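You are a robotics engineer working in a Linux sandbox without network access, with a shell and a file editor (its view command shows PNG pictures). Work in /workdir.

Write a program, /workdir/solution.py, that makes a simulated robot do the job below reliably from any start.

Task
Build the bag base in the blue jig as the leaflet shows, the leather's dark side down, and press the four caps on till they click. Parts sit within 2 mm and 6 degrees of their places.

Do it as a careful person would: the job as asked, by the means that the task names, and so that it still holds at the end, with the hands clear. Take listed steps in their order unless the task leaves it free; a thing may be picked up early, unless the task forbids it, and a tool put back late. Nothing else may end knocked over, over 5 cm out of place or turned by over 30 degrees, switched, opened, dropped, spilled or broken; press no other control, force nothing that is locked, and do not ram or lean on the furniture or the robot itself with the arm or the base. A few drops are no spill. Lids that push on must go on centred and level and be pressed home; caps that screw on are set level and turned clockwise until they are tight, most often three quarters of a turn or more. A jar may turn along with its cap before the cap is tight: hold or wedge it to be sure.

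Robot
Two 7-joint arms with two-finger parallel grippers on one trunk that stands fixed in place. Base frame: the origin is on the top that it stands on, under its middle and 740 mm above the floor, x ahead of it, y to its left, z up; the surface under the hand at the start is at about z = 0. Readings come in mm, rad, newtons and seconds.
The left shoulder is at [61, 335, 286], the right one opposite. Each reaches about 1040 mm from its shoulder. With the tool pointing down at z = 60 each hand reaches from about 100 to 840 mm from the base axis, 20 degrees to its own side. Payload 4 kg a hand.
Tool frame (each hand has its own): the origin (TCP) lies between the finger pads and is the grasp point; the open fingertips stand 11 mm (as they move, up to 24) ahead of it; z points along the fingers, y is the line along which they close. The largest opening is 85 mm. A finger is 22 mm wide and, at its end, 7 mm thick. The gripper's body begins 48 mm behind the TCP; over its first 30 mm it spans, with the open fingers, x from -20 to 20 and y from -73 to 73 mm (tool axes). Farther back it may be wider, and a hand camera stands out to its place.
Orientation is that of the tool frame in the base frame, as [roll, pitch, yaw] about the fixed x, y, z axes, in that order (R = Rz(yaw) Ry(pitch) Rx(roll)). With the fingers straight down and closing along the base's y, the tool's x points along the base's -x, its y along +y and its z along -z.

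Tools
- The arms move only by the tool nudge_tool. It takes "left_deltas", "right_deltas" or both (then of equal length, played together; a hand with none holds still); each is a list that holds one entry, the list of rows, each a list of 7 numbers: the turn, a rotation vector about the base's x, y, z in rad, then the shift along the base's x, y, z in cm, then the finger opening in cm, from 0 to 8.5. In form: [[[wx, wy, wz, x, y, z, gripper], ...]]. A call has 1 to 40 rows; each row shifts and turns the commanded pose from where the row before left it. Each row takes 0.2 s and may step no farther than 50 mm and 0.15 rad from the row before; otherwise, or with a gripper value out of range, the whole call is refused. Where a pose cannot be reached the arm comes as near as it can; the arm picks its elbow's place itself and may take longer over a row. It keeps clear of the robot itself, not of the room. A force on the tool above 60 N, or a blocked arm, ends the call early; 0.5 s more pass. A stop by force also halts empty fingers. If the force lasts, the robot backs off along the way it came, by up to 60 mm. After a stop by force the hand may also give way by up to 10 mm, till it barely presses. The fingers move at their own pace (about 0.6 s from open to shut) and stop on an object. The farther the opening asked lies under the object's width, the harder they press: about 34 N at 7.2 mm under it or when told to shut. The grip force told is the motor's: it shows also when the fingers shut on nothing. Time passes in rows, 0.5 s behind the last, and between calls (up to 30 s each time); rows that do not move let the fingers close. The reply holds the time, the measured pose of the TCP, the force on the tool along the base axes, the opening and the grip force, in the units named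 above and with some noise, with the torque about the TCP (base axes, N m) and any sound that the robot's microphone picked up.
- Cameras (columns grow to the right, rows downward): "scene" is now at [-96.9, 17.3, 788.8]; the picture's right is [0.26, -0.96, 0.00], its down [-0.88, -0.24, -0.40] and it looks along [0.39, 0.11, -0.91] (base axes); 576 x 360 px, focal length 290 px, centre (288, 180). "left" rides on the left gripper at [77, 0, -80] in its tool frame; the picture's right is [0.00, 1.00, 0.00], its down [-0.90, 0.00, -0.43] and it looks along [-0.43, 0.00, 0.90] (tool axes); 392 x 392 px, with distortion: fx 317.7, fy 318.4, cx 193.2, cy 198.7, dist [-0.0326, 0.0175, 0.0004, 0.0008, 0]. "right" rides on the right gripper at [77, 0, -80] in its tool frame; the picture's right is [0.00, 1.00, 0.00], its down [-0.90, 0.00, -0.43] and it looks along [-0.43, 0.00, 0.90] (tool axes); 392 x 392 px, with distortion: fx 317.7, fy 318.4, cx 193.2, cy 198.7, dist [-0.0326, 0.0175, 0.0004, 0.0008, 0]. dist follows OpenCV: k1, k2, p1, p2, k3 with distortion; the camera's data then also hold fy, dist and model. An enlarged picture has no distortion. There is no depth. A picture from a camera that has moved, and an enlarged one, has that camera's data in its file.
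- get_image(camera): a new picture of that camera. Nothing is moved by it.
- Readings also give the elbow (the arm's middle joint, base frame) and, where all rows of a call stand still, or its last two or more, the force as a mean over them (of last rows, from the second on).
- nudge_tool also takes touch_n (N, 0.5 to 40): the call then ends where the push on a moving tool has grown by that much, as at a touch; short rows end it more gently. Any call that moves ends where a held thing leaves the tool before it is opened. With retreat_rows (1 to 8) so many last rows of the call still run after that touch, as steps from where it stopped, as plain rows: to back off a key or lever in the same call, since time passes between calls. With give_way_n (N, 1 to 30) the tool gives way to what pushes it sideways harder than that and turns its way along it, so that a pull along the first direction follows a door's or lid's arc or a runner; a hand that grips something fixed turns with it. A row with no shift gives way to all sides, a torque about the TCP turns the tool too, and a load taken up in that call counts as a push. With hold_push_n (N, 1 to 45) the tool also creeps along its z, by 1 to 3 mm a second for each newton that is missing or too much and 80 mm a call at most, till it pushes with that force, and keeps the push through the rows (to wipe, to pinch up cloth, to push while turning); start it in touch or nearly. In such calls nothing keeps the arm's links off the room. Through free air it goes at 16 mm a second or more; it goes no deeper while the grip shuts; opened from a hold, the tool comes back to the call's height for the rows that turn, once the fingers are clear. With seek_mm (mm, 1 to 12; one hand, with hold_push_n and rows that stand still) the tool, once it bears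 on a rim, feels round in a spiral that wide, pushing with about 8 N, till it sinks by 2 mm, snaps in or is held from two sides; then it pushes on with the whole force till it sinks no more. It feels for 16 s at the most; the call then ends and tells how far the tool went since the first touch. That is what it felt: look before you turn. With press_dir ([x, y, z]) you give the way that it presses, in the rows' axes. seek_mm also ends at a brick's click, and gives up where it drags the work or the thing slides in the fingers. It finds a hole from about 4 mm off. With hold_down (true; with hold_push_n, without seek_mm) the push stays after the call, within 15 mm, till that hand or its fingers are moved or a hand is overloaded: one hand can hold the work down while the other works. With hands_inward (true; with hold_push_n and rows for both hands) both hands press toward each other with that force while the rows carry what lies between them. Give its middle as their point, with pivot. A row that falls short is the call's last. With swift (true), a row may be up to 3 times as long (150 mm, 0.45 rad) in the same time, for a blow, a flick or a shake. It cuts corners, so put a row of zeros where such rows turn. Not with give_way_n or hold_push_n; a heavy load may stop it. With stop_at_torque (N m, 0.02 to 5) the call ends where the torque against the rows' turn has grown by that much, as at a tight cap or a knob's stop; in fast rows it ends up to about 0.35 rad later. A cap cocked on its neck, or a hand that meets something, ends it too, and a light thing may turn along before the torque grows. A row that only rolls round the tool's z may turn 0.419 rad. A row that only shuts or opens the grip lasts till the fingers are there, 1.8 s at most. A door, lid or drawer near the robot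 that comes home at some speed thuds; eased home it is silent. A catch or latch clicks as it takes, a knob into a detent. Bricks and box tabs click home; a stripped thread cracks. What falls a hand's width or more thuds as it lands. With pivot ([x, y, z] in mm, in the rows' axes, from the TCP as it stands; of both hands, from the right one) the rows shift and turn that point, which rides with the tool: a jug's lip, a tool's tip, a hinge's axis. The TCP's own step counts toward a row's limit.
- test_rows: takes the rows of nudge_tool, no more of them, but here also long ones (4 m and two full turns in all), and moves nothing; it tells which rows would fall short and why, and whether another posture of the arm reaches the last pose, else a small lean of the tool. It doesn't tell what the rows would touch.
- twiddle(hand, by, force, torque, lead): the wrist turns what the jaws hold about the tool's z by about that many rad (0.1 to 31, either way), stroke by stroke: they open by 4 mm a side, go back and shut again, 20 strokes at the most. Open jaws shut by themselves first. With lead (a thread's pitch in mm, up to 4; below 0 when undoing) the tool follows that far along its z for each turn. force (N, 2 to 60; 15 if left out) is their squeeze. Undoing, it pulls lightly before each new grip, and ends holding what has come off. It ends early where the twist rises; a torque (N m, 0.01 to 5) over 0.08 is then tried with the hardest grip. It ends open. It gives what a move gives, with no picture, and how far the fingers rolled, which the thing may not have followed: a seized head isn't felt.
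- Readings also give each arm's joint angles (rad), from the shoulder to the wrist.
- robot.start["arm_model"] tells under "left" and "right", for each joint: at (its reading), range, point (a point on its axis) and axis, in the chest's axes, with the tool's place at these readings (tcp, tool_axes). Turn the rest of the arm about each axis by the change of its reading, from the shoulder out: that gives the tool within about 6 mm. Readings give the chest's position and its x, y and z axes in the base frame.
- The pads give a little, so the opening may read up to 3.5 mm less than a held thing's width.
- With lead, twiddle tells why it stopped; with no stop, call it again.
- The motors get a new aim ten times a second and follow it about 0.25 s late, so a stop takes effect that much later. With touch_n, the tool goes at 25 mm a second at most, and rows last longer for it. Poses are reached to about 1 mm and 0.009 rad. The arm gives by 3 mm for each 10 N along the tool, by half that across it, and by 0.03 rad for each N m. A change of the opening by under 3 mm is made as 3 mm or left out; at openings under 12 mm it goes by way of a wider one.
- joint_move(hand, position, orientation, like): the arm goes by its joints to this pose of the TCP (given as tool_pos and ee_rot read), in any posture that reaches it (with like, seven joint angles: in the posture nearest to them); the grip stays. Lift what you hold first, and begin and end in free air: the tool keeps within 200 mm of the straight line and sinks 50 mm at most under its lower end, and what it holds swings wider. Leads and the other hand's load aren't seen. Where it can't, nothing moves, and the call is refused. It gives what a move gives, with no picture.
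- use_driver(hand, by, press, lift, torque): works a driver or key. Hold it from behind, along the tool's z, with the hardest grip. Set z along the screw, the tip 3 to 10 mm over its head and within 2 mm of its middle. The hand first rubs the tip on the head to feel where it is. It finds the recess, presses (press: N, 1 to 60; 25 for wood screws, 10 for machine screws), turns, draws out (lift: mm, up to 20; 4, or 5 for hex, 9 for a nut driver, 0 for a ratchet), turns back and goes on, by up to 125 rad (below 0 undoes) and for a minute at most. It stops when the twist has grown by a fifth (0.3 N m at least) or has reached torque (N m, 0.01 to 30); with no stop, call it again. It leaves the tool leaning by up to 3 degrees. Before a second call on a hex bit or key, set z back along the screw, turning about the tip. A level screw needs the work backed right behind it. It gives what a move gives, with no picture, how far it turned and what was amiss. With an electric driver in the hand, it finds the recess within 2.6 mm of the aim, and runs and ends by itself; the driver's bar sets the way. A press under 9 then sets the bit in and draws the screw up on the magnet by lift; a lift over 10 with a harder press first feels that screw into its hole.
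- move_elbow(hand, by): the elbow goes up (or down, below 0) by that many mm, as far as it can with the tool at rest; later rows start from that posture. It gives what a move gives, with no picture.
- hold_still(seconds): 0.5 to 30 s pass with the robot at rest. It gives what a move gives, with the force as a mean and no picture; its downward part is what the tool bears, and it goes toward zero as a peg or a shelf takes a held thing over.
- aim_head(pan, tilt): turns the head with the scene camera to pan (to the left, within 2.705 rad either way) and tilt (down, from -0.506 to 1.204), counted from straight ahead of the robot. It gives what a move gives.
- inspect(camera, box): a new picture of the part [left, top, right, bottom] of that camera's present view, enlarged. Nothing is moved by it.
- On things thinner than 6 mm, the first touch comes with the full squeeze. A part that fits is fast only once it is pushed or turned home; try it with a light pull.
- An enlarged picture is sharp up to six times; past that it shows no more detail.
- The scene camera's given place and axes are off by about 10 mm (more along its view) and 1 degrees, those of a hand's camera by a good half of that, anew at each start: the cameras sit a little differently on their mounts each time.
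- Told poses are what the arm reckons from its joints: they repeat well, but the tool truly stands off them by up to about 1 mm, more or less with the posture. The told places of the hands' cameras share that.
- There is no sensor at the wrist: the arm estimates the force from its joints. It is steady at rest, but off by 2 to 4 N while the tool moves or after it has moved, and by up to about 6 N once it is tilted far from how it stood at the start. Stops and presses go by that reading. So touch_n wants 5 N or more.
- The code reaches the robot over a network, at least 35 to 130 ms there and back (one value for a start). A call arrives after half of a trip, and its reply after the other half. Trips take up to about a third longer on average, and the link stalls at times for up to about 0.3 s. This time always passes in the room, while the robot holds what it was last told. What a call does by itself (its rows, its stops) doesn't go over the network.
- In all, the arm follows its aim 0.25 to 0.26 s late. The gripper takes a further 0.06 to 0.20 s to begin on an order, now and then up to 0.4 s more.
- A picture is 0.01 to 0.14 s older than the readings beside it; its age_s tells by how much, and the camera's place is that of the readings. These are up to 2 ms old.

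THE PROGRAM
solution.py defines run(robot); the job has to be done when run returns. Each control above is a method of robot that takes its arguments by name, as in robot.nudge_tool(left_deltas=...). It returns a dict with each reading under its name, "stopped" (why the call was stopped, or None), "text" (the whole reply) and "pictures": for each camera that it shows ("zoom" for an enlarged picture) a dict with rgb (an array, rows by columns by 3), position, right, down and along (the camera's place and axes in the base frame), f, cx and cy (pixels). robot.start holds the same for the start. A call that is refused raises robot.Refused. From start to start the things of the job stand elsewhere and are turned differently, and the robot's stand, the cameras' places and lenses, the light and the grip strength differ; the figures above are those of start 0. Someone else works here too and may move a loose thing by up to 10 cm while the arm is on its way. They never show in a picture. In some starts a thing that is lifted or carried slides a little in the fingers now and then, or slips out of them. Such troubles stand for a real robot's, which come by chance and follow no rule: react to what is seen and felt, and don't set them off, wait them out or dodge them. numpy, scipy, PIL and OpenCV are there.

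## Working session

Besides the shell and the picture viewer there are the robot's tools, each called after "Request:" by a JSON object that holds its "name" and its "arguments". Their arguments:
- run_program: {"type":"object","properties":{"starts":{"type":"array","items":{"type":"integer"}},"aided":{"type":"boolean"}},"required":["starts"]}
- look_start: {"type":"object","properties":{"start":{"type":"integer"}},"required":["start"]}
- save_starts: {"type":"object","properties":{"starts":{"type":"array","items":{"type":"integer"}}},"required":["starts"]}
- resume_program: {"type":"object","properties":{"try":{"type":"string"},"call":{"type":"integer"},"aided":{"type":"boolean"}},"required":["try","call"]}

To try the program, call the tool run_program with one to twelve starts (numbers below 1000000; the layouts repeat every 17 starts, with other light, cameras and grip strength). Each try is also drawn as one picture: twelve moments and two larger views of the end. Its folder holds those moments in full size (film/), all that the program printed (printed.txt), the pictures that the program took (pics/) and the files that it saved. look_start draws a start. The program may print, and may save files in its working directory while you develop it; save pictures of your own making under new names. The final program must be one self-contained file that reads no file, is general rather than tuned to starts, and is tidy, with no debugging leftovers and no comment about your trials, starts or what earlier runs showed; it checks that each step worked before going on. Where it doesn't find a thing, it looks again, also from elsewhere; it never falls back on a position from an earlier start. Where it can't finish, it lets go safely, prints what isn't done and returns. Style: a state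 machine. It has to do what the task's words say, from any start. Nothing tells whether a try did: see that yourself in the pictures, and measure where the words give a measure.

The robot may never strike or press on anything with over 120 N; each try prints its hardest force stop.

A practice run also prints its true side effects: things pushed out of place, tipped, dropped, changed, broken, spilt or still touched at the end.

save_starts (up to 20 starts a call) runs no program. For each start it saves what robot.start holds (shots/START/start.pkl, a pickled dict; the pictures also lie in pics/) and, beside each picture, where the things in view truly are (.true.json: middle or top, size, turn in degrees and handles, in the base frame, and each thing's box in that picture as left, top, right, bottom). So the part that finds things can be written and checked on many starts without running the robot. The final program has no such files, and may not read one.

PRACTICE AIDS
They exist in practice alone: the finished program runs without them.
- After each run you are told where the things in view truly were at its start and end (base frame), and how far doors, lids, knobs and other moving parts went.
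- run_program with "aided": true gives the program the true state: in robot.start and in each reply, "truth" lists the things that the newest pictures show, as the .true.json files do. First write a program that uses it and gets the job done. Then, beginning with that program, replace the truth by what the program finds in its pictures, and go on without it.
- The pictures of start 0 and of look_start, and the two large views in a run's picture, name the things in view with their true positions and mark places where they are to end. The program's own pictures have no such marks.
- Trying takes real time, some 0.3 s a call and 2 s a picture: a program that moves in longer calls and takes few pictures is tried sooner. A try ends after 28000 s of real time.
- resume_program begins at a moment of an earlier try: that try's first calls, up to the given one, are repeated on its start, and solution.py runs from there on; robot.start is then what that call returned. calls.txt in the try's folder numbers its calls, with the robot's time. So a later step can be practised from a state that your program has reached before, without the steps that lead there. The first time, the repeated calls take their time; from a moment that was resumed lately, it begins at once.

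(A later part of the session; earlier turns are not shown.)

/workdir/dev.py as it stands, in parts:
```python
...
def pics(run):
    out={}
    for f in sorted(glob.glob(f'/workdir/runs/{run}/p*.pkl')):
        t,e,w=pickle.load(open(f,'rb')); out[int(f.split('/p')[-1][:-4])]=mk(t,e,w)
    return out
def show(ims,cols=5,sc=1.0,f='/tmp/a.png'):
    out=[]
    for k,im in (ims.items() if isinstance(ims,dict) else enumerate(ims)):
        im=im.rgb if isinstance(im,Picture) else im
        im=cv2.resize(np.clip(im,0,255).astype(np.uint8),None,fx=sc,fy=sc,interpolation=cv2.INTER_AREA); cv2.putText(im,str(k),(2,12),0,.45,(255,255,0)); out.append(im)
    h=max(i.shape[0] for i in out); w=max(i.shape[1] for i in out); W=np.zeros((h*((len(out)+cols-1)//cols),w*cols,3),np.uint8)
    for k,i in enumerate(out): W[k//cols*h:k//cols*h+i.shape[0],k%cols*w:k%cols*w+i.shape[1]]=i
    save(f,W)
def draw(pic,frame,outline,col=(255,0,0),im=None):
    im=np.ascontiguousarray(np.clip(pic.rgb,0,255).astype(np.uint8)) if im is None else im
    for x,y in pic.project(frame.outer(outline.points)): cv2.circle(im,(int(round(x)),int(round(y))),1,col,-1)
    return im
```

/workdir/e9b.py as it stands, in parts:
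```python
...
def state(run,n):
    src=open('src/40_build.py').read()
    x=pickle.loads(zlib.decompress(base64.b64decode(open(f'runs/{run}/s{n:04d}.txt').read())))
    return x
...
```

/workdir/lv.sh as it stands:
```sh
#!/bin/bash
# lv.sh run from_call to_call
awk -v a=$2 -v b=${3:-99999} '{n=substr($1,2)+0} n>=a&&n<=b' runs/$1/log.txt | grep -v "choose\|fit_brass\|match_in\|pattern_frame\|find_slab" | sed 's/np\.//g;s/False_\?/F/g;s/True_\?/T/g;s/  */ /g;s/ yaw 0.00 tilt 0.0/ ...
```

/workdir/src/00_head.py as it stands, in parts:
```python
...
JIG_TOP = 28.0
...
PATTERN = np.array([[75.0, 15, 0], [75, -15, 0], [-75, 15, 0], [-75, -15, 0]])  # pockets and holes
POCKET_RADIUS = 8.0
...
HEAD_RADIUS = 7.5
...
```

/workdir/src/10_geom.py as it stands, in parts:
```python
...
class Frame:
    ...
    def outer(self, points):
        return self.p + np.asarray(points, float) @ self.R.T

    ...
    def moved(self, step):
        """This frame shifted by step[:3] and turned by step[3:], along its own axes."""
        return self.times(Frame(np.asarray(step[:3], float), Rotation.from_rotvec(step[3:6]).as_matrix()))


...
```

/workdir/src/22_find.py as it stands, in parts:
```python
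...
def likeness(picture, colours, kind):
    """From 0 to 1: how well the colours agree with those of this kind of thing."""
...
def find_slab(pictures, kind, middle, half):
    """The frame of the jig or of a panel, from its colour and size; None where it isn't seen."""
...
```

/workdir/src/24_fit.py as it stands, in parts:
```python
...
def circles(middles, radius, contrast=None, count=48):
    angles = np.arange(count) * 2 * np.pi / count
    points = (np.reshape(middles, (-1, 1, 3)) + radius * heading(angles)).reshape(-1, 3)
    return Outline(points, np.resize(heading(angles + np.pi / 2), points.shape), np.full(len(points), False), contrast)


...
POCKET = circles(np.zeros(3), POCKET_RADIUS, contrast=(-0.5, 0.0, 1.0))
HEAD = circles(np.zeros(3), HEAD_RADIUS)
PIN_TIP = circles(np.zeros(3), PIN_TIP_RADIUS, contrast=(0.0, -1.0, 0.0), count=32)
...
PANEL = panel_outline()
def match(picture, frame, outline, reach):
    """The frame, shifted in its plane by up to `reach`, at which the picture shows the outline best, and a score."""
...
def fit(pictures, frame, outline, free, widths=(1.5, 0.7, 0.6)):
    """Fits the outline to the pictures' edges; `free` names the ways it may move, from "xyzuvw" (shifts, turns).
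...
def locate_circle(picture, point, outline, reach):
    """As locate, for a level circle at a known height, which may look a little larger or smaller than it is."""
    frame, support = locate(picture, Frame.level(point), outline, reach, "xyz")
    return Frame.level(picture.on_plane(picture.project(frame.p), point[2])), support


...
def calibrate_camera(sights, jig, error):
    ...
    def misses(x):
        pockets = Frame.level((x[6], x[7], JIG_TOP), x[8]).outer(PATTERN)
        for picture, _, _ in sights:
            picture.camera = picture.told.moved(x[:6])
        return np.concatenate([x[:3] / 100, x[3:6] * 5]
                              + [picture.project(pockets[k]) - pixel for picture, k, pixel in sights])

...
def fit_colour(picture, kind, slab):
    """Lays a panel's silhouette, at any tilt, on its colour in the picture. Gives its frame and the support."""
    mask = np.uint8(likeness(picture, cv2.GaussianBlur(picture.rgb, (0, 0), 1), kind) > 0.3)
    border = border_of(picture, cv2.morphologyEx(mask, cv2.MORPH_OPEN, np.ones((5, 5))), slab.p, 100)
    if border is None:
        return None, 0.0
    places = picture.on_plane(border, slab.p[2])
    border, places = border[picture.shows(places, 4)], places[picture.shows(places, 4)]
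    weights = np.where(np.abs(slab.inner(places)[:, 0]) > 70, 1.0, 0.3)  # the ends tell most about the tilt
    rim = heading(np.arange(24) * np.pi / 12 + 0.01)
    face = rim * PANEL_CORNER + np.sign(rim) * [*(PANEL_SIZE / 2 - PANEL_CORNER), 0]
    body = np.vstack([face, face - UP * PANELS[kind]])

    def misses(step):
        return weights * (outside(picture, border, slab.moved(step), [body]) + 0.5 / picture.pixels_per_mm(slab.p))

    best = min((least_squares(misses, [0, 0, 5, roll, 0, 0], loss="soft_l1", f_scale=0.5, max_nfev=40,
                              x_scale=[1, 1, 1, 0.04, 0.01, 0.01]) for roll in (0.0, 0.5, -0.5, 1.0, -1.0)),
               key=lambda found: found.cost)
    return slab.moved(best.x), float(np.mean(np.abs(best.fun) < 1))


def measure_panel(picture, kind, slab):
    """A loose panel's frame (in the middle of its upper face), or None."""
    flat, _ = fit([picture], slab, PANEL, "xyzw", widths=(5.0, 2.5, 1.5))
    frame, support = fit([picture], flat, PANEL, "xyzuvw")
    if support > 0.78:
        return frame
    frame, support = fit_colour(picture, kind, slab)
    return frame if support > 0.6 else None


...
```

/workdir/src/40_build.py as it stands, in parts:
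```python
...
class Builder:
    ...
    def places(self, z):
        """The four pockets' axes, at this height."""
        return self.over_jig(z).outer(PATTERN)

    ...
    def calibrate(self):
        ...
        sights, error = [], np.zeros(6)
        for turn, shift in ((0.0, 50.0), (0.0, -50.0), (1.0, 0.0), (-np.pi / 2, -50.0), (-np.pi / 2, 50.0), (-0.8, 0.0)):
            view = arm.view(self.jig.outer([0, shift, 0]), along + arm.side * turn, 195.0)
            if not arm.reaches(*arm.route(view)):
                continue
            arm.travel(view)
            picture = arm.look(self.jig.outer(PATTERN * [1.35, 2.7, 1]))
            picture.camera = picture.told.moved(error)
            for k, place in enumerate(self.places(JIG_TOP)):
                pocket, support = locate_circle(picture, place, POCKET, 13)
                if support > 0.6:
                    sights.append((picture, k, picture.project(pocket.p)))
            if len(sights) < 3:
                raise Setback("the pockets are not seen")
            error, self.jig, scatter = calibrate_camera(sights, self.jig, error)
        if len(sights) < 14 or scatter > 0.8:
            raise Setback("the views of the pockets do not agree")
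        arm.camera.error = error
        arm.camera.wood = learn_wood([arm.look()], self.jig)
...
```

```bash
cd /workdir && W=170 ./lv.sh 034_start0 335 470 | grep -v "locate"; awk '$1>360&&$1<400{printf "%d L %d %d %d R %d %d %d | %d %d %d | %d %d %d\n", $1,$2,$3,$4,$5,$6,$7,$8,$9,$10,$11,$12,$13}' runs/034_start0/elbow.txt | head -70;  awk 'BEGIN{m=0;M=0}{if($6<m){m=$6;c=$1}; if($3>M)M=$3}END{print m,c,M}' runs/034_start0/elbow.txt
```

```text
[337] == sight_pins left 404.7 4 0 0 
[342] truth leather(346,324,23 y-90 t180) stiffener(172,323,23 y-90 t0) lining(260,323,23 y-90 t0) foot(235,128,35 y145 t0) foot(205,128,35 y-144 t0) cap(290,-287,19 y-90
[346] truth foot(236,-22,35 y8 t0) foot(205,-22,35 y-141 t0)
[346] == seek_panel left 414.2 4 0 0 
[352] measure_panel leather -> F([346.53 323.71 25.81] yaw 89.38 tilt 0.3)
[352] == grasp left 420.0 4 0 0 
[372] settle 6 [347.35 399.7 39.96 -1.58 0.79 0. ] [ 0.17 -0.14 0.56 -0.04 5.6 1.59]
[373] lower 26.42 F [347.02 399.53 25.19 -1.58 0.79 0. ] [1.5, -1.7, 0.6] 68.5
[374] grip (50.0,) 56.1 20.1
[375] == turn_over right 454.0 4 0 0 F([-53.06 0. -54.21] yaw 180.00 tilt 134.7)
[388] settle 2 [380. 49.62 260.14 4.71 -0.78 0. ] [ 0.29 -0.03 -0.57 -3.8 -2.2 10.59]
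[390] grip (50.0,) 56.1 20.0
[391] grip (76.0,) 76.0 0.1
[393] == set_down left 489.8 4 0 0 F([ 0.37 0. -0.17] yaw 180.00 tilt 134.7)
[406] lower 11.12 T [348.15 322.78 25.64 4.71 0.79 0. ] [0.3, -0.4, -1.2] 56.1
[408] grip (68.0,) 67.9 0.1
[409] == inspect left 517.7 4 0 0 
[417] truth leather(348,325,23 y-90 t0)
[417] == seek left 523.7 4 0 0 
[417] == sight_pins left 523.7 4 0 0 
[427] == seek_panel left 534.1 4 0 0 
[434] measure_panel leather -> F([348.05 324.54 25.35] yaw 89.64 tilt 0.4)
[434] == grasp left 541.6 4 0 0 
[439] settle 3 [348.05 324.54 29.25 1.56 0. 0. ] [ 0.13 -0.54 0.25 -0.98 0. 0.59]
[440] lower 14.73 F [348.39 324.5 14.4 1.56 0. 0. ] [-0.6, -0.6, 0.5] 67.9
[441] grip (50.0,) 56.1 20.0
[442] == fit_panel left 551.2 4 0 0 F([ -0.04 0. -10.95] yaw 180.00 tilt 180.0)
[448] truth leather(221,54,64 y-90 t0)
[448] best_supported -> (F([220.73 53.55 66.75] yaw 90.05 tilt 0.3), 0.91)
[455] settle 7 [220.16 52.64 43.05 1.57 -0. -0. ] [ 0. 0.21 -0.15 -3.67 1.09 1.59]
[456] lower 19.46 T [220.84 51.95 25.5 1.57 0. -0. ] [0.4, 0.5, 0.9] 56.1
[456] insert [220.37 52.78 47. ] 14.55 [ -0.18 -0.21 -10.95] part [221.03 52.15 36.45]
[458] grip (68.0,) 67.9 0.1
[459] == inspect left 571.9 4 0 0 
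[463] truth leather(221,52,34 y-90 t0) foot(235,-22,35 y8 t0)
[463] fit xyzvw -> (F([220.78 51.85 36.47] yaw 89.89 tilt 0.0), 0.85)
[463] == seek left 576.7 4 1 0 
[463] == sight_pins left 576.7 4 1 0 
361 L 108 351 702 R 107 -320 703 | 400 450 454 | 278 -119 223
363 L 108 351 702 R 200 -262 677 | 400 450 454 | 300 38 181
364 L 108 351 702 R 156 -230 683 | 400 450 454 | 300 38 181
365 L 108 351 702 R 239 -142 617 | 400 450 454 | 324 223 130
366 L 108 351 702 R 322 -69 486 | 400 450 454 | 346 383 56
367 L 108 351 702 R 322 -68 486 | 400 450 454 | 346 383 56
368 L 108 351 702 R 323 -70 485 | 400 450 454 | 347 382 56
369 L 108 351 702 R 323 -70 485 | 400 450 454 | 346 382 56
370 L 108 351 702 R 325 -69 484 | 400 450 454 | 348 382 56
371 L 108 351 702 R 324 -69 484 | 400 450 454 | 347 383 56
372 L 108 351 702 R 326 -71 484 | 400 450 454 | 347 382 57
373 L 108 351 702 R 332 -69 472 | 400 450 454 | 346 382 41
374 L 108 351 702 R 333 -69 471 | 400 450 454 | 346 382 41
375 L 108 351 702 R 326 -70 482 | 400 450 454 | 346 382 54
376 L 108 351 702 R 249 -102 584 | 400 450 454 | 346 382 225
377 L 108 351 702 R 107 -99 634 | 400 450 454 | 344 294 226
378 L 108 351 702 R 11 -74 616 | 400 450 454 | 358 52 229
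379 L 108 351 702 R 41 -83 626 | 400 450 454 | 368 -40 229
380 L 108 351 702 R 76 -108 643 | 400 450 454 | 375 -135 229
381 L 108 351 702 R 107 -157 667 | 400 450 454 | 378 -150 222
382 L 108 351 702 R 180 -154 649 | 400 450 454 | 379 -19 200
383 L 78 336 706 R 180 -154 649 | 392 334 393 | 379 -19 200
384 L 98 329 705 R 180 -154 649 | 385 219 331 | 379 -19 200
385 L 130 310 699 R 180 -154 649 | 379 121 284 | 379 -19 200
386 L 144 336 698 R 180 -154 649 | 379 67 277 | 379 -19 200
387 L 145 337 697 R 180 -154 649 | 380 67 278 | 379 -19 200
388 L 143 336 698 R 180 -154 649 | 380 66 276 | 379 -19 200
389 L 154 327 696 R 180 -154 649 | 379 19 277 | 379 -19 200
390 L 153 328 695 R 180 -155 648 | 379 19 277 | 379 -19 200
391 L 153 328 695 R 179 -156 650 | 379 19 277 | 379 -19 200
392 L 153 328 695 R 93 -136 658 | 379 19 276 | 379 -184 229
393 L 137 302 699 R 93 -136 658 | 379 130 284 | 379 -184 229
395 L 138 301 698 R 74 -285 704 | 379 130 283 | 286 -126 225
396 L 138 301 698 R 64 -342 706 | 379 130 283 | 310 -187 275
397 L 138 301 698 R 55 -374 704 | 379 130 283 | 357 -286 352
398 L 138 301 698 R 154 -267 690 | 379 130 283 | 420 -420 454
399 L 138 301 698 R 118 -352 702 | 379 130 283 | 420 -419 454
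-374.0 397 374.1
```

```bash
cd /workdir && n=$(grep -m1 '!!' runs/031_start11/log.txt | sed 's/^\[\([0-9]*\)\].*/\1/'); echo $n; awk -v a=$((n-22)) -v b=$((n+50)) '{n=substr($1,2)+0} n>=a&&n<=b' runs/031_start11/log.txt | cut -c1-190 | grep -v "choose\|locate"; echo; sed -n 1,45p runs/031_start13/log.txt | cut -c1-200 | grep -v choose
```

```text
290
[284]     fit xyw -> (F([220.2  -47.48  36.  ] yaw 89.93 tilt 0.0), 0.75)
[284] == seek_panel right 321.9 4 1 0 
[290]     find_slab stiffener -> F([173.79 222.61  24.  ] yaw 90.07 tilt 0.0)
[290]     fit_colour stiffener -> (F([176.34 225.37  66.94] yaw 90.12 tilt 20.6), 0.40)
[290]     measure_panel stiffener -> None
[290] !! Setback the stiffener is not where it was seen
[290] == recover right 328.7 4 1 0 
[292]    grip (85.0,) 85.1 0.0
[292] == survey right 331.2 4 1 0 
[308]     find_slab jig -> F([220. -48.  24.] yaw 90.07 tilt 0.0)
[308]     find_slab stiffener -> F([176. 224.  24.] yaw 89.27 tilt 0.0)
[308]     find_slab lining -> F([264. 224.  24.] yaw 89.27 tilt 0.0)
[308] {'leather': [], 'stiffener': [[176.0, 224.0]], 'lining': [[264.0, 224.0]], 'foot': [], 'cap': [[290.0, -291.0], [290.0, -240.0], [291.0, -342.0], [292.0, -394.0], [381.0, -286.0], [139
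[308] == inspect right 342.1 4 1 0 
[313]     find_slab jig -> F([220. -48.  24.] yaw 90.07 tilt 0.0)
[313]     fit xyzvw -> (F([220.29 -47.67  36.48] yaw 90.03 tilt 0.1), 0.86)
[313] == seek right 354.1 4 1 0 
[313] == sight_pins right 354.1 4 1 0 
[323]     fit xyw -> (F([220.15 -47.3   36.  ] yaw 90.04 tilt 0.0), 0.76)
[323] == seek_panel right 364.9 4 1 0 
[329]     find_slab stiffener -> F([174. 222.  24.] yaw 90.07 tilt 0.0)
[329]     measure_panel stiffener -> F([171.8  222.87  24.32] yaw 90.09 tilt 1.4)
[329] == grasp right 370.9 4 1 0 
[333]    settle 2 [171.84 194.87  30.25  -1.57   0.     0.  ] [-0.01  0.39 -0.05  3.67 -2.    5.59]
[334]    lower 15.11 False [171.83 195.05  15.1   -1.57  -0.     0.01] [-0.6, -1.3, 0.5] 68.5
[335]    grip (50.0,) 56.0 22.0
[336] == fit_panel right 380.6 4 1 0 F([27.89  0.   -9.28] yaw 180.00 tilt 179.9)

[0] == survey left 0.0 0 0 0 
[6]       truth leather(348,323,23 y-90 t0) stiffener(172,323,23 y-90 t0) lining(260,323,23 y-90 t0) foot(394,-233,12 y-123 t0)
[7]       truth foot(168,-233,21 y121 t0) cap(290,-187,19 y-90 t0)
[8]       truth foot(143,-152,21 y-117 t0) foot(169,-120,21 y-173 t0) cap(290,-137,19 y-90 t0)
[10]       truth cap(290,-237,19 y-90 t0) cap(290,-287,19 y-90 t0)
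[12]     find_slab jig -> F([210.  70.  24.] yaw 90.87 tilt 0.0)
[12]     find_slab leather -> F([332. 340.  24.] yaw 90.87 tilt 0.0)
[12]     find_slab stiffener -> F([158. 334.  24.] yaw 90.87 tilt 0.0)
[12]     find_slab lining -> F([244. 338.  24.] yaw 90.87 tilt 0.0)
[12] {'leather': [[332.0, 340.0]], 'stiffener': [[158.0, 334.0]], 'lining': [[244.0, 338.0]], 'foot': [[166.0, -210.0], [165.0, -100.0], [140.0, -132.0], [383.0, -202.0]], 'cap': [[286.0, -163.0], [28
[12] == calibrate left 8.8 0 0 0 
[18]       truth jig(220,53,19 y-90 t0)
[18]     find_slab jig -> F([216.  60.  24.] yaw 90.07 tilt 0.0)
[20]    lower 21.00 True [215.66  60.05  27.2   -1.56  -0.    -0.  ] [-0.4, 0.1, 1.7] 0.0
[25]     locate_circle -> (F([204.44 137.93  28.  ] yaw 0.00 tilt 0.0), 1.00)
[25]     locate_circle -> (F([236.14 137.76  28.  ] yaw 0.00 tilt 0.0), 1.00)
[25]     locate_circle -> (F([203.2  -20.26  28.  ] yaw 0.00 tilt 0.0), 1.00)
[25]     locate_circle -> (F([234.75 -20.29  28.  ] yaw 0.00 tilt 0.0), 1.00)
[25]     calibrate_camera -> ([ 0.04 -4.33  9.29 -0.01  0.01  0.  ], F([217.8   62.23  28.  ] yaw 89.62 tilt 0.0), 0.03)
[29]     locate_circle -> (F([203.84 137.74  28.  ] yaw 0.00 tilt 0.0), 1.00)
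[29]     locate_circle -> (F([233.77 137.57  28.  ] yaw 0.00 tilt 0.0), 1.00)
[29]     locate_circle -> (F([202.75 -12.23  28.  ] yaw 0.00 tilt 0.0), 1.00)
[29]     locate_circle -> (F([232.8  -12.36  28.  ] yaw 0.00 tilt 0.0), 1.00)
[29]     calibrate_camera -> ([  0.04 -14.59   3.53  -0.     0.01  -0.  ], F([218.11  74.85  28.  ] yaw 89.85 tilt 0.0), 0.20)
[33]     locate_circle -> (F([222.08 141.75  28.  ] yaw 0.00 tilt 0.0), 1.00)
[33]     locate_circle -> (F([222.08 141.74  28.  ] yaw 0.00 tilt 0.0), 1.00)
[33]     locate_circle -> (F([187.66  -8.54  28.  ] yaw 0.00 tilt 0.0), 0.23)
[33]     locate_circle -> (F([221.77  -8.26  28.  ] yaw 0.00 tilt 0.0), 1.00)
[33]     calibrate_camera -> ([-12.46 -20.26   0.83  -0.     0.01  -0.  ], F([205.18  80.89  28.  ] yaw 89.82 tilt 0.0), 11.00)
[37]     locate_circle -> (F([177.42 163.64  28.  ] yaw 0.00 tilt 0.0), 0.33)
[37]     locate_circle -> (F([209.33 163.18  28.  ] yaw 0.00 tilt 0.0), 0.38)
[37]     locate_circle -> (F([202.15   2.51  28.  ] yaw 0.00 tilt 0.0), 0.31)
[37]     locate_circle -> (F([234.66  -4.84  28.  ] yaw 0.00 tilt 0.0), 0.29)
[37]     calibrate_camera -> ([-12.46 -20.26   0.83  -0.     0.01  -0.  ], F([205.18  80.89  28.  ] yaw 89.82 tilt 0.0), 11.00)
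[41]     locate_circle -> (F([181.37 162.92  28.  ] yaw 0.00 tilt 0.0), 0.00)
[41]     locate_circle -> (F([206.51 162.48  28.  ] yaw 0.00 tilt 0.0), 0.00)
[41]     locate_circle -> (F([178.14  -3.59  28.  ] yaw 0.00 tilt 0.0), 0.40)
[41]     locate_circle -> (F([236.53   8.12  28.  ] yaw 0.00 tilt 0.0), 0.21)
[41]     calibrate_camera -> ([-12.46 -20.26   0.83  -0.     0.01  -0.  ], F([205.18  80.89  28.  ] yaw 89.82 tilt 0.0), 11.00)
[45]     locate_circle -> (F([186.31 169.11  28.  ] yaw 0.00 tilt 0.0), 0.27)
[45]     locate_circle -> (F([239.73 156.46  28.  ] yaw 0.00 tilt 0.0), 0.25)
[45]     locate_circle -> (F([185.12  -8.85  28.  ] yaw 0.00 tilt 0.0), 0.31)
[45]     locate_circle -> (F([237.53  -1.98  28.  ] yaw 0.00 tilt 0.0), 0.00)
[45]     calibrate_camera -> ([-12.46 -20.26   0.83  -0.     0.01  -0.  ], F([205.18  80.89  28.  ] yaw 89.82 tilt 0.0), 11.00)
[45] !! Setback the views of the pockets do not agree
```

```bash
cd /workdir && python -c "
from dev import *
P=pics('031_start11')
ims={}
for k in (290,329):
    p=P[k]; slab=find_slab([p],'stiffener',np.array([174,222,24.]),150.)
    flat,s0=fit([p], slab, PANEL, 'xyzw', widths=(5.0, 2.5, 1.5)); fr,s=fit([p],flat,PANEL,'xyzuvw'); print(flat.p,s0,fr.p,fr.tilt,s)
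    ims[k]=p.rgb; ims[k+.1]=draw(p,fr,PANEL); ims[k+.2]=np.dstack([255*likeness(p,p.rgb,'stiffener')]*3)
show(ims,cols=3,sc=1.0)
"; cat e10.py
```

```text
[172.13 222.74  24.75] 0.8157894736842105 [171.78 222.8   23.88] 0.011013771604380303 0.7473684210526316
[172.31 222.82  25.09] 0.7894736842105263 [171.8  222.87  24.32] 0.02520966669927006 0.7842105263157895
from dev import *
import re,sys
for run in sys.argv[1:]:
    L=open(f'runs/{run}/log.txt').read().split('\n'); truth={}
    for l in L:
        for m in re.finditer(r'(leather|stiffener|lining)\(([-\d,]+) y(-?\d+) t(\d+)\)',l): truth[m[1]]=m[0]
        m=re.match(r'\[(\d+)\] +measure_panel (\w+)',l)
        if m:
            n=int(m[1]); kind=m[2]; t,e,w=pickle.load(open(f'runs/{run}/p{n:04d}.pkl','rb')); p=mk(t,e,w)
            if kind not in truth: continue
            c=np.array([float(v) for v in re.search(r'\(([-\d,]+)',truth[kind])[1].split(',')])
            sl=find_slab([p],kind,at_height(c,24),150.)
            flat,_=fit([p],sl,PANEL,'xyzw',widths=(5,2.5,1.5)); r=[fit([p],flat,PANEL,'xyzuvw')]
            f,sh=fit_colour(p,kind,sl); e,es=fit([p],f,PANEL,'xyzuvw',widths=(1,.7,.6))
            print(run[9:],n,truth[kind][:],'|',' '.join('z%.0f t%.0f %.2f;'%(f.p[2],np.degrees(f.tilt),s) for f,s in r),'| G',f.p.round(),np.degrees(np.arcsin(f.R[2,:2])).round(),'%.2f'%sh,'| %.2f'%es)
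```

View /tmp/a.png

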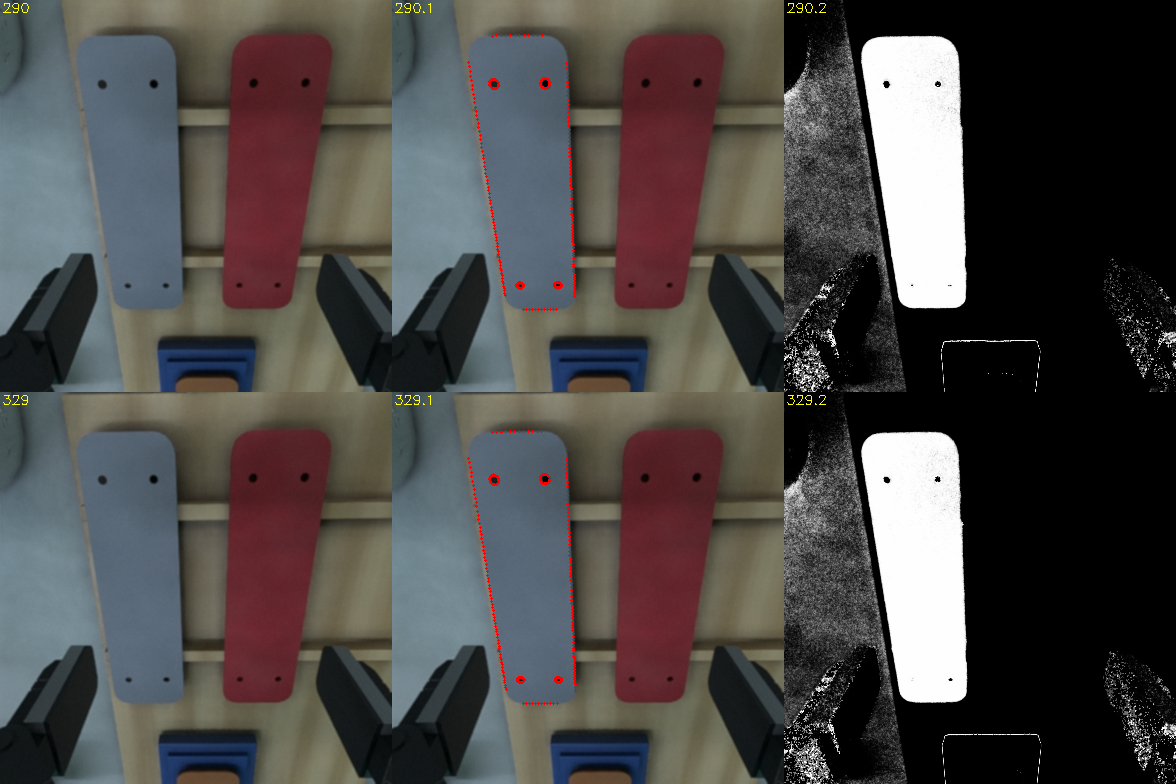

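```bash
cd /workdir && python e10.py $(cd runs; ls -d 028_* 029_* 031_*) 2>&1 | awk '{print}' > /tmp/e10.txt; wc -l /tmp/e10.txt; grep -v "y-9[01] t0)" /tmp/e10.txt | cut -c1-150; echo; grep "y-9[01] t0)" /tmp/e10.txt | python -c "
import sys,re
R=[]
for l in sys.stdin:
    s=float(re.search(r' ([\d.]+);',l)[1]); g=float(l.split('|')[2].split()[-1])
    R.append((s,g,l))
R.sort(); print(len(R))
for r in R[:10]: print(r[2],end='')
print(); R.sort(key=lambda r:r[1])
for r in R[:10]: print(r[2],end='')
"
```

```text
60 /tmp/e10.txt
13 366 leather(269,90,24 y-90 t27) | z10 t7 0.57; | G [270.  90.  26.] [-1. 30.] 1.00 | 0.85
16 363 leather(292,81,18 y-90 t15) | z21 t14 0.72; | G [293.  82.  20.] [-0. 14.] 0.98 | 0.71
3 306 leather(299,155,19 y-99 t17) | z21 t15 0.63; | G [300. 155.  23.] [-0. 20.] 0.99 | 0.65
3 336 leather(334,150,11 y-102 t0) | z16 t2 0.71; | G [334. 150.  12.] [0. 1.] 1.00 | 0.79
3 373 leather(270,43,23 y-90 t27) | z11 t6 0.40; | G [271.  44.  25.] [ 0. 28.] 1.00 | 0.68
7 338 leather(279,22,21 y-90 t21) | z20 t7 0.57; | G [280.  23.  22.] [-0. 24.] 1.00 | 0.47
7 371 leather(279,22,21 y-90 t21) | z22 t14 0.44; | G [280.  23.  22.] [-0. 23.] 1.00 | 0.44
7 472 leather(297,21,11 y-88 t0) | z18 t3 0.53; | G [297.  21.  16.] [ 2. -0.] 1.00 | 0.93
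7 514 leather(298,21,11 y-88 t0) | z37 t5 0.25; | G [297.  21.  15.] [1. 0.] 1.00 | 0.75
7 549 leather(298,21,11 y-88 t0) | z25 t3 0.47; | G [297.  21.  16.] [2. 0.] 1.00 | 0.78
7 590 leather(298,21,11 y-88 t0) | z15 t2 0.69; | G [298.  21.  15.] [1. 0.] 1.00 | 0.69
7 702 leather(298,22,11 y-88 t0) | z21 t2 0.59; | G [298.  22.  16.] [2. 1.] 1.00 | 0.96

48
13 716 leather(294,89,11 y-90 t0) | z31 t3 0.41; | G [294.  89.  13.] [ 0. -1.] 1.00 | 0.44
3 404 leather(293,43,11 y-90 t0) | z29 t2 0.45; | G [293.  44.  14.] [-1. -1.] 0.99 | 0.48
16 491 leather(294,81,11 y-90 t0) | z32 t8 0.45; | G [294.  81.  14.] [ 1. -0.] 1.00 | 0.47
13 497 leather(294,89,11 y-90 t0) | z33 t4 0.47; | G [294.  89.  14.] [ 1. -0.] 1.00 | 0.33
13 533 leather(294,89,11 y-90 t0) | z30 t4 0.47; | G [294.  89.  14.] [ 0. -0.] 1.00 | 0.40
3 576 leather(293,43,11 y-90 t0) | z32 t2 0.50; | G [294.  44.  14.] [1. 0.] 0.99 | 0.46
16 527 leather(294,81,11 y-90 t0) | z33 t2 0.50; | G [294.  80.  14.] [ 1. -1.] 1.00 | 0.48
16 592 leather(294,81,11 y-90 t0) | z32 t3 0.50; | G [294.  81.  14.] [ 1. -1.] 1.00 | 0.44
3 508 leather(293,43,11 y-90 t0) | z12 t3 0.51; | G [294.  43.  14.] [ 1. -0.] 0.99 | 0.92
16 720 leather(294,81,11 y-90 t0) | z32 t2 0.52; | G [294.  81.  14.] [ 1. -0.] 0.99 | 0.46

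11 290 stiffener(172,223,23 y-90 t0) | z24 t1 0.75; | G [183. 225.  74.] [24. 38.] 0.33 | 0.48
13 442 stiffener(172,323,23 y-90 t0) | z24 t0 0.98; | G [171. 319.  51.] [  9. -35.] 0.36 | 0.46
11 329 stiffener(172,223,23 y-90 t0) | z24 t1 0.79; | G [177. 226.  65.] [20.  2.] 0.43 | 0.25
0 298 stiffener(172,323,23 y-90 t0) | z24 t0 0.97; | G [184. 314. 195.] [ -7. -74.] 0.53 | 0.39
12 406 stiffener(172,273,23 y-90 t0) | z25 t0 0.98; | G [172. 273.  23.] [ 0. -1.] 0.76 | 0.98
15 300 stiffener(172,323,23 y-90 t0) | z24 t0 0.99; | G [170. 326.  17.] [-6. -4.] 0.80 | 0.93
3 617 leather(293,43,11 y-90 t0) | z13 t4 0.54; | G [293.  44.  14.] [-1. -0.] 0.98 | 0.79
3 404 leather(293,43,11 y-90 t0) | z29 t2 0.45; | G [293.  44.  14.] [-1. -1.] 0.99 | 0.48
3 576 leather(293,43,11 y-90 t0) | z32 t2 0.50; | G [294.  44.  14.] [1. 0.] 0.99 | 0.46
3 508 leather(293,43,11 y-90 t0) | z12 t3 0.51; | G [294.  43.  14.] [ 1. -0.] 0.99 | 0.92
```

```bash
cd /workdir && cat > ed.py <<'EOF'
B='src/40_build.py'; A='src/30_arm.py'; H='src/00_head.py'; F='src/24_fit.py'; G='src/10_geom.py'; D='src/22_find.py'; P='src/20_picture.py'
def sub(f,a,b,n=1):
    s=open(f).read(); assert s.count(a)==n,(f,a,s.count(a)); open(f,'w').write(s.replace(a,b))
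def between(f,a,b,new):
    s=open(f).read(); i=s.index(a); j=s.index(b,i); open(f,'w').write(s[:i]+new+s[j:])
EOF
python - <<'EOF'
from ed import *
sub(F,'np.ones((5, 5))), slab.p, 100)','np.ones((5, 5))), slab.p, 42)')
sub(F,'''    if support > 0.78:
        return frame
    frame, support = fit_colour(picture, kind, slab)
    return frame if support > 0.6 else None
''','''    if support < 0.78:
        patch, share = fit_colour(picture, kind, slab)
        if share > max(support, 0.6):
            return patch
    return frame if support > 0.55 else None
''')
sub(F,'''HEAD = circles(np.zeros(3), HEAD_RADIUS)''','''POCKET_PAIR = circles(PATTERN[:2] * [0, 1, 0], POCKET_RADIUS, POCKET.contrast)
HEAD = circles(np.zeros(3), HEAD_RADIUS)''')
sub(B,'''            for k, place in enumerate(self.places(JIG_TOP)):
                pocket, support = locate_circle(picture, place, POCKET, 13)
''','''            pairs = [match(picture, self.jig.moved([x, 0, 0, 0, 0, 0]), POCKET_PAIR, 24)[0] for x in PATTERN[::2, 0]]
            for k, place in enumerate(PATTERN * [0, 1, 0]):
                pocket, support = locate_circle(picture, pairs[k // 2].outer(place), POCKET, 6)
''')
sub(F,'''        return np.concatenate([x[:3] / 100, x[3:6] * 5]
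''','''        return np.concatenate([x[:3] / 4 / len(sights), x[3:6] * 120 / len(sights)]
''')
EOF
python e10.py $(cd runs; ls -d 029_* 031_*) 2>&1 > /tmp/e10.txt;  cat /tmp/e10.txt | python -c "
import sys,re
R=[]
for l in sys.stdin:
    s=float(re.search(r' ([\d.]+);',l)[1]); g=float(l.split('|')[2].split()[-1])
    R.append((s,g,l))
R.sort(key=lambda r:r[1])
for r in R[:8]: print(r[2],end='')
"; X=h_drop.py ./mk.sh
```

```text
Traceback (most recent call last):
  File "/workdir/e10.py", line 14, in <module>
    f,sh=fit_colour(p,kind,sl); e,es=fit([p],f,PANEL,'xyzuvw',widths=(1,.7,.6))
                                     ~~~^^^^^^^^^^^^^^^^^^^^^^^^^^^^^^^^^^^^^^^
  File "<string>", line 505, in fit
AttributeError: 'NoneType' object has no attribute 'p'
16 363 leather(292,81,18 y-90 t15) | z21 t14 0.72; | G [293.  82.  20.] [-0. 14.] 0.98 | 0.71
3 617 leather(293,43,11 y-90 t0) | z13 t4 0.54; | G [293.  44.  14.] [-1. -0.] 0.98 | 0.79
16 720 leather(294,81,11 y-90 t0) | z32 t2 0.52; | G [294.  81.  14.] [ 1. -0.] 0.99 | 0.46
3 306 leather(299,155,19 y-99 t17) | z21 t15 0.63; | G [300. 155.  23.] [-0. 20.] 0.99 | 0.65
3 404 leather(293,43,11 y-90 t0) | z29 t2 0.45; | G [293.  44.  14.] [-1. -1.] 0.99 | 0.48
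3 508 leather(293,43,11 y-90 t0) | z12 t3 0.51; | G [294.  43.  14.] [ 1. -0.] 0.99 | 0.92
3 541 leather(293,43,11 y-90 t0) | z34 t6 0.57; | G [294.  44.  14.] [ 1. -1.] 0.99 | 0.58
3 576 leather(293,43,11 y-90 t0) | z32 t2 0.50; | G [294.  44.  14.] [1. 0.] 0.99 | 0.46
```

Request:
{"name": "run_program", "arguments": {"starts": [0,3,7,9,13,16], "aided": true}}

```text
start 0: the program ran to its end; ended at 10646 s after 8025 calls; force stops 0; side effects: none; picture: runs/035_start0/film.png
truly, at the start (base frame, mm): brown leather panel middle [348.0, 323.0, 23.0], turned -90.0 degrees; grey stiffener panel middle [172.0, 323.0, 23.0], turned -90.0 degrees; red lining panel middle [260.0, 323.0, 23.0], turned -90.0 degrees; thread spool middle [635.0, -307.0, 32.0], turned -90.0 degrees; thread spool middle [650.0, -387.0, 32.0], turned -90.0 degrees; bag base leaflet middle [524.0, 367.0, 133.0], turned -83.0 degrees; bag base board middle [260.0, 53.0, 11.0], turned -90.0 degrees; thread spool middle [640.0, -467.0, 32.0], turned -90.0 degrees; blue base jig middle [220.0, 53.0, 19.0], turned -90.0 degrees
truly, at the end (base frame, mm): brown leather panel middle [291.0, 51.0, 19.0], turned -90.0 degrees; grey stiffener panel middle [175.0, 323.0, 23.0], turned -90.0 degrees; red lining panel middle [263.0, 323.0, 23.0], turned -90.0 degrees; brass bag foot middle [238.0, -21.0, 35.0], turned 8.0 degrees; brass bag foot middle [238.0, 129.0, 35.0], turned 145.0 degrees; brass bag foot middle [208.0, -21.0, 35.0], turned -140.0 degrees; brass bag foot middle [208.0, 129.0, 35.0], turned -144.0 degrees; silver rivet cap middle [293.0, -287.0, 19.0], turned -90.0 degrees; bag base leaflet middle [524.0, 367.0, 133.0], turned -83.0 degrees
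Setback: forced drop
Setback: forced drop
Not done: 0 feet, 3 panels and 4 caps are still to be fitted.

start 3: the program ran to its end; ended at 10181 s after 7980 calls; force stops 0; side effects: none; picture: runs/035_start3/film.png
truly, at the start (base frame, mm): brown leather panel middle [348.0, 323.0, 23.0], turned -90.0 degrees; grey stiffener panel middle [172.0, 323.0, 23.0], turned -90.0 degrees; red lining panel middle [260.0, 323.0, 23.0], turned -90.0 degrees; brass bag foot middle [410.0, -148.0, 7.0], turned 84.0 degrees; bag base leaflet middle [553.0, 330.0, 133.0], turned -94.0 degrees; bag base board middle [260.0, 53.0, 11.0], turned -90.0 degrees; blue base jig middle [220.0, 53.0, 19.0], turned -90.0 degrees; thread spool middle [635.0, -307.0, 32.0], turned -90.0 degrees; thread spool middle [650.0, -387.0, 32.0], turned -90.0 degrees
truly, at the end (base frame, mm): brown leather panel middle [281.0, 81.0, 21.0], turned -90.0 degrees; grey stiffener panel middle [175.0, 323.0, 23.0], turned -90.0 degrees; red lining panel middle [263.0, 323.0, 23.0], turned -90.0 degrees; brass bag foot middle [238.0, 129.0, 35.0], turned 137.0 degrees; brass bag foot middle [208.0, 129.0, 35.0], turned -170.0 degrees; brass bag foot middle [208.0, -21.0, 35.0], turned -168.0 degrees; brass bag foot middle [238.0, -21.0, 35.0], turned -17.0 degrees; silver rivet cap middle [293.0, -287.0, 19.0], turned -90.0 degrees; bag base leaflet middle [553.0, 330.0, 133.0], turned -94.0 degrees
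Setback: the fingers missed the foot
Setback: forced drop
Setback: forced drop
Not done: 0 feet, 3 panels and 4 caps are still to be fitted.

start 7: the program ran to its end; ended at 10648 s after 7937 calls; force stops 0; side effects: none; picture: runs/035_start7/film.png
truly, at the start (base frame, mm): brown leather panel middle [348.0, 323.0, 23.0], turned -90.0 degrees; grey stiffener panel middle [172.0, 323.0, 23.0], turned -90.0 degrees; red lining panel middle [260.0, 323.0, 23.0], turned -90.0 degrees; brass bag foot middle [375.0, -212.0, 21.0], turned -57.0 degrees; silver rivet cap middle [290.0, -137.0, 19.0], turned -90.0 degrees; silver rivet cap middle [290.0, -187.0, 19.0], turned -90.0 degrees; silver rivet cap middle [290.0, -237.0, 19.0], turned -90.0 degrees; silver rivet cap middle [290.0, -287.0, 19.0], turned -90.0 degrees; bag base board middle [260.0, 53.0, 11.0], turned -90.0 degrees; blue base jig middle [220.0, 53.0, 19.0], turned -90.0 degrees; bag base leaflet middle [548.0, 383.0, 133.0], turned -99.0 degrees; thread spool middle [635.0, -307.0, 32.0], turned -90.0 degrees; thread spool middle [650.0, -387.0, 32.0], turned -90.0 degrees; thread spool middle [640.0, -467.0, 32.0], turned -90.0 degrees
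truly, at the end (base frame, mm): brown leather panel middle [293.0, 58.0, 18.0], turned -90.0 degrees; grey stiffener panel middle [174.0, 323.0, 23.0], turned -90.0 degrees; red lining panel middle [262.0, 323.0, 23.0], turned -90.0 degrees; brass bag foot middle [207.0, -21.0, 35.0], turned -34.0 degrees; brass bag foot middle [236.0, 128.0, 35.0], turned 48.0 degrees; brass bag foot middle [237.0, -22.0, 35.0], turned -169.0 degrees; silver rivet cap middle [292.0, -287.0, 19.0], turned -90.0 degrees; bag base leaflet middle [548.0, 383.0, 133.0], turned -99.0 degrees
Setback: forced drop
Not done: 0 feet, 3 panels and 4 caps are still to be fitted.

start 9: the program ran to its end; ended at 10525 s after 7903 calls; force stops 1, the hardest at 60 N; side effects: none; picture: runs/035_start9/film.png
truly, at the start (base frame, mm): brown leather panel middle [348.0, 223.0, 23.0], turned -90.0 degrees; grey stiffener panel middle [172.0, 223.0, 23.0], turned -90.0 degrees; red lining panel middle [260.0, 223.0, 23.0], turned -90.0 degrees; brass bag foot middle [112.0, -189.0, 7.0], turned -89.0 degrees; brass bag foot middle [204.0, -377.0, 21.0], turned -49.0 degrees; brass bag foot middle [112.0, -157.0, 7.0], turned 90.0 degrees; silver rivet cap middle [290.0, -287.0, 19.0], turned -90.0 degrees; silver rivet cap middle [290.0, -337.0, 19.0], turned -90.0 degrees; silver rivet cap middle [290.0, -387.0, 19.0], turned -90.0 degrees; bag base leaflet middle [552.0, 246.0, 133.0], turned -83.0 degrees; thread spool middle [635.0, -407.0, 32.0], turned -90.0 degrees; thread spool middle [650.0, -487.0, 32.0], turned -90.0 degrees; thread spool middle [640.0, -567.0, 32.0], turned -90.0 degrees; bag base board middle [260.0, -47.0, 11.0], turned -90.0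 degrees; blue base jig middle [220.0, -47.0, 19.0], turned -90.0 degrees
truly, at the end (base frame, mm): brown leather panel middle [275.0, -96.0, 23.0], turned -90.0 degrees; grey stiffener panel middle [175.0, 223.0, 23.0], turned -90.0 degrees; red lining panel middle [263.0, 223.0, 23.0], turned -90.0 degrees; silver rivet cap middle [294.0, -287.0, 19.0], turned -90.0 degrees; silver rivet cap middle [294.0, -337.0, 19.0], turned -90.0 degrees; silver rivet cap middle [294.0, -387.0, 19.0], turned -90.0 degrees; bag base leaflet middle [552.0, 246.0, 133.0], turned -83.0 degrees
Setback: the left arm was stopped: stopped in row 5 (left hand): the held thing left the tool; the commanded pose is now the measured one
Setback: the left arm fell short
Setback: forced drop
Not done: 0 feet, 3 panels and 4 caps are still to be fitted.

start 13: the program ran to its end; ended at 7737 s after 5913 calls; force stops 0; side effects: none; picture: runs/035_start13/film.png
truly, at the start (base frame, mm): brown leather panel middle [348.0, 323.0, 23.0], turned -90.0 degrees; grey stiffener panel middle [172.0, 323.0, 23.0], turned -90.0 degrees; red lining panel middle [260.0, 323.0, 23.0], turned -90.0 degrees; brass bag foot middle [168.0, -233.0, 21.0], turned 121.0 degrees; brass bag foot middle [394.0, -233.0, 12.0], turned -123.0 degrees; thread spool middle [635.0, -307.0, 32.0], turned -90.0 degrees; bag base leaflet middle [521.0, 367.0, 133.0], turned -93.0 degrees; bag base board middle [260.0, 53.0, 11.0], turned -90.0 degrees; thread spool middle [650.0, -387.0, 32.0], turned -90.0 degrees; blue base jig middle [220.0, 53.0, 19.0], turned -90.0 degrees; thread spool middle [640.0, -467.0, 32.0], turned -90.0 degrees
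truly, at the end (base frame, mm): brown leather panel middle [280.0, 113.0, 21.0], turned -90.0 degrees; grey stiffener panel middle [174.0, 323.0, 23.0], turned -90.0 degrees; red lining panel middle [262.0, 323.0, 23.0], turned -90.0 degrees; brass bag foot middle [206.0, 128.0, 35.0], turned -88.0 degrees; brass bag foot middle [236.0, 128.0, 35.0], turned -169.0 degrees; silver rivet cap middle [291.0, -287.0, 19.0], turned -90.0 degrees; bag base leaflet middle [521.0, 367.0, 133.0], turned -93.0 degrees
Setback: the fingers missed the foot
Setback: forced drop
Setback: the leather is not where it was seen
Setback: the leather is not where it was seen
Setback: forced drop
Setback: it found no way there; nothing moved
Not done: 0 feet, 3 panels and 4 caps are still to be fitted.

start 16: the program ran to its end; ended at 10561 s after 7938 calls; force stops 0; side effects: none; picture: runs/035_start16/film.png
truly, at the start (base frame, mm): brown leather panel middle [348.0, 323.0, 23.0], turned -90.0 degrees; grey stiffener panel middle [172.0, 323.0, 23.0], turned -90.0 degrees; red lining panel middle [260.0, 323.0, 23.0], turned -90.0 degrees; brass bag foot middle [327.0, -288.0, 21.0], turned -117.0 degrees; bag base leaflet middle [553.0, 348.0, 133.0], turned -91.0 degrees; bag base board middle [260.0, 53.0, 11.0], turned -90.0 degrees; blue base jig middle [220.0, 53.0, 19.0], turned -90.0 degrees; thread spool middle [635.0, -307.0, 32.0], turned -90.0 degrees; thread spool middle [650.0, -387.0, 32.0], turned -90.0 degrees
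truly, at the end (base frame, mm): brown leather panel middle [281.0, 24.0, 21.0], turned -90.0 degrees; grey stiffener panel middle [176.0, 323.0, 23.0], turned -90.0 degrees; red lining panel middle [264.0, 323.0, 23.0], turned -90.0 degrees; brass bag foot middle [239.0, 128.0, 35.0], turned 11.0 degrees; brass bag foot middle [239.0, -22.0, 35.0], turned -77.0 degrees; brass bag foot middle [209.0, -21.0, 35.0], turned 154.0 degrees; silver rivet cap middle [294.0, -137.0, 19.0], turned -90.0 degrees; silver rivet cap middle [294.0, -187.0, 19.0], turned -90.0 degrees; silver rivet cap middle [294.0, -287.0, 19.0], turned -90.0 degrees; bag base leaflet middle [553.0, 348.0, 133.0], turned -91.0 degrees
Setback: forced drop
Not done: 0 feet, 3 panels and 4 caps are still to be fitted.
```

```bash
cd /workdir; for r in 0 7 9; do n=$(grep -m1 '== drag' runs/035_start$r/log.txt | sed 's/^\[\([0-9]*\)\].*/\1/'); W=260 ./lv.sh 035_start$r $((n-1)) $((n+110)) | grep -v "locate\|{\|== s\|== insp"; echo; done; grep STOP runs/035_start9/log.txt | cut -c1-200; du -sh runs; df -h . | tail -1
```

```text
[292] measure_panel leather -> F([304.54 61.16 13.52] yaw 89.70 tilt 0.1)
[292] == drag left 342.9 4 0 0 
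[295] lower -11.48 T [319.16 62.35 13.2 1.56 -0. 0. ] [-0.1, 1.3, 0.4] 0.0
[296] wipe [30. -0.16 -0. ] [344.29 62.25 9.2 1.56 -0. 0.01] None [-7.5, 0.0, 12.5]
[306] truth leather(305,62,11 y-90 t180)
[331] measure_panel leather -> F([304.83 61.1 13.5 ] yaw 89.77 tilt 0.3)
[331] == drag left 390.2 4 0 0 
[334] lower -11.50 T [319.92 62.84 13.3 -0.01 -0. 0. ] [-0.7, 0.1, -0.1] 0.0
[335] wipe [30. -0.12 -0. ] [349.8 62.24 9.3 -0.01 0. 0. ] None [-0.5, 0.2, -1.1]
[344] truth leather(308,61,11 y-88 t180) foot(206,-22,35 y-140 t0)

[353] fit_colour leather -> (F([289.88 58.76 18.7 ] yaw 89.96 tilt 14.5), 0.99)
[353] measure_panel leather -> F([289.88 58.76 18.7 ] yaw 89.96 tilt 14.5)
[353] == drag left 444.1 4 0 0 
[356] lower -10.06 T [305.09 59.45 17.2 1.57 -0. -0. ] [-0.8, -0.2, 1.1] 0.0
[357] wipe [30. -0.02 -0. ] [328.1 58.3 8.8 1.57 0. 0.01] None [-10.3, -1.4, 11.4]
[392] fit_colour leather -> (F([289.88 58.8 19.01] yaw 90.09 tilt 15.5), 0.98)
[392] measure_panel leather -> F([289.88 58.8 19.01] yaw 90.09 tilt 15.5)
[392] == drag left 490.0 4 0 0 
[395] lower -10.00 T [304.94 59.15 17. 1.57 -0. -0. ] [0.2, -0.1, 1.4] 0.0
[396] wipe [30. 0.05 -0. ] [329.09 58.75 9.2 1.57 -0. 0.01] None [-8.3, -0.2, 10.0]

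[422] fit_colour leather -> (F([272.83 -94.22 23.64] yaw 90.17 tilt 26.4), 1.00)
[422] measure_panel leather -> F([272.83 -94.22 23.64] yaw 90.17 tilt 26.4)
[422] == drag left 538.6 4 0 0 
[425] lower -8.03 T [286.91 -93.95 19.3 1.57 -0. 0. ] [0.2, -0.7, 2.8] 0.0
[426] wipe [46.97 0.14 -0. ] [329.55 -95.95 8.9 1.57 0. 0.01] None [-9.1, 0.3, 9.5]
[463] fit_colour leather -> (F([272.5 -94.28 23.36] yaw 90.01 tilt 26.2), 0.99)
[463] measure_panel leather -> F([272.5 -94.28 23.36] yaw 90.01 tilt 26.2)
[463] == drag left 587.5 4 0 0 
[466] lower -8.25 T [287.16 -94.85 19.4 1.57 -0. 0. ] [-0.5, -0.7, 1.5] 0.0
[467] wipe [47.32 0.01 -0. ] [329.49 -95.6 8.8 1.57 0. 0.01] None [-7.4, -1.2, 7.2]

[113]    STOP stopped in row 5 (left hand): the held thing left the tool; the commanded pose is now the measured one
[3149]    STOP stopped in row 10 (right hand): the force on the tool passed its limit at 60 N (the readings are from after the stop); the commanded pose is now the measured one
10G	runs
/dev/vda        252G   12G   70G  14% /
```

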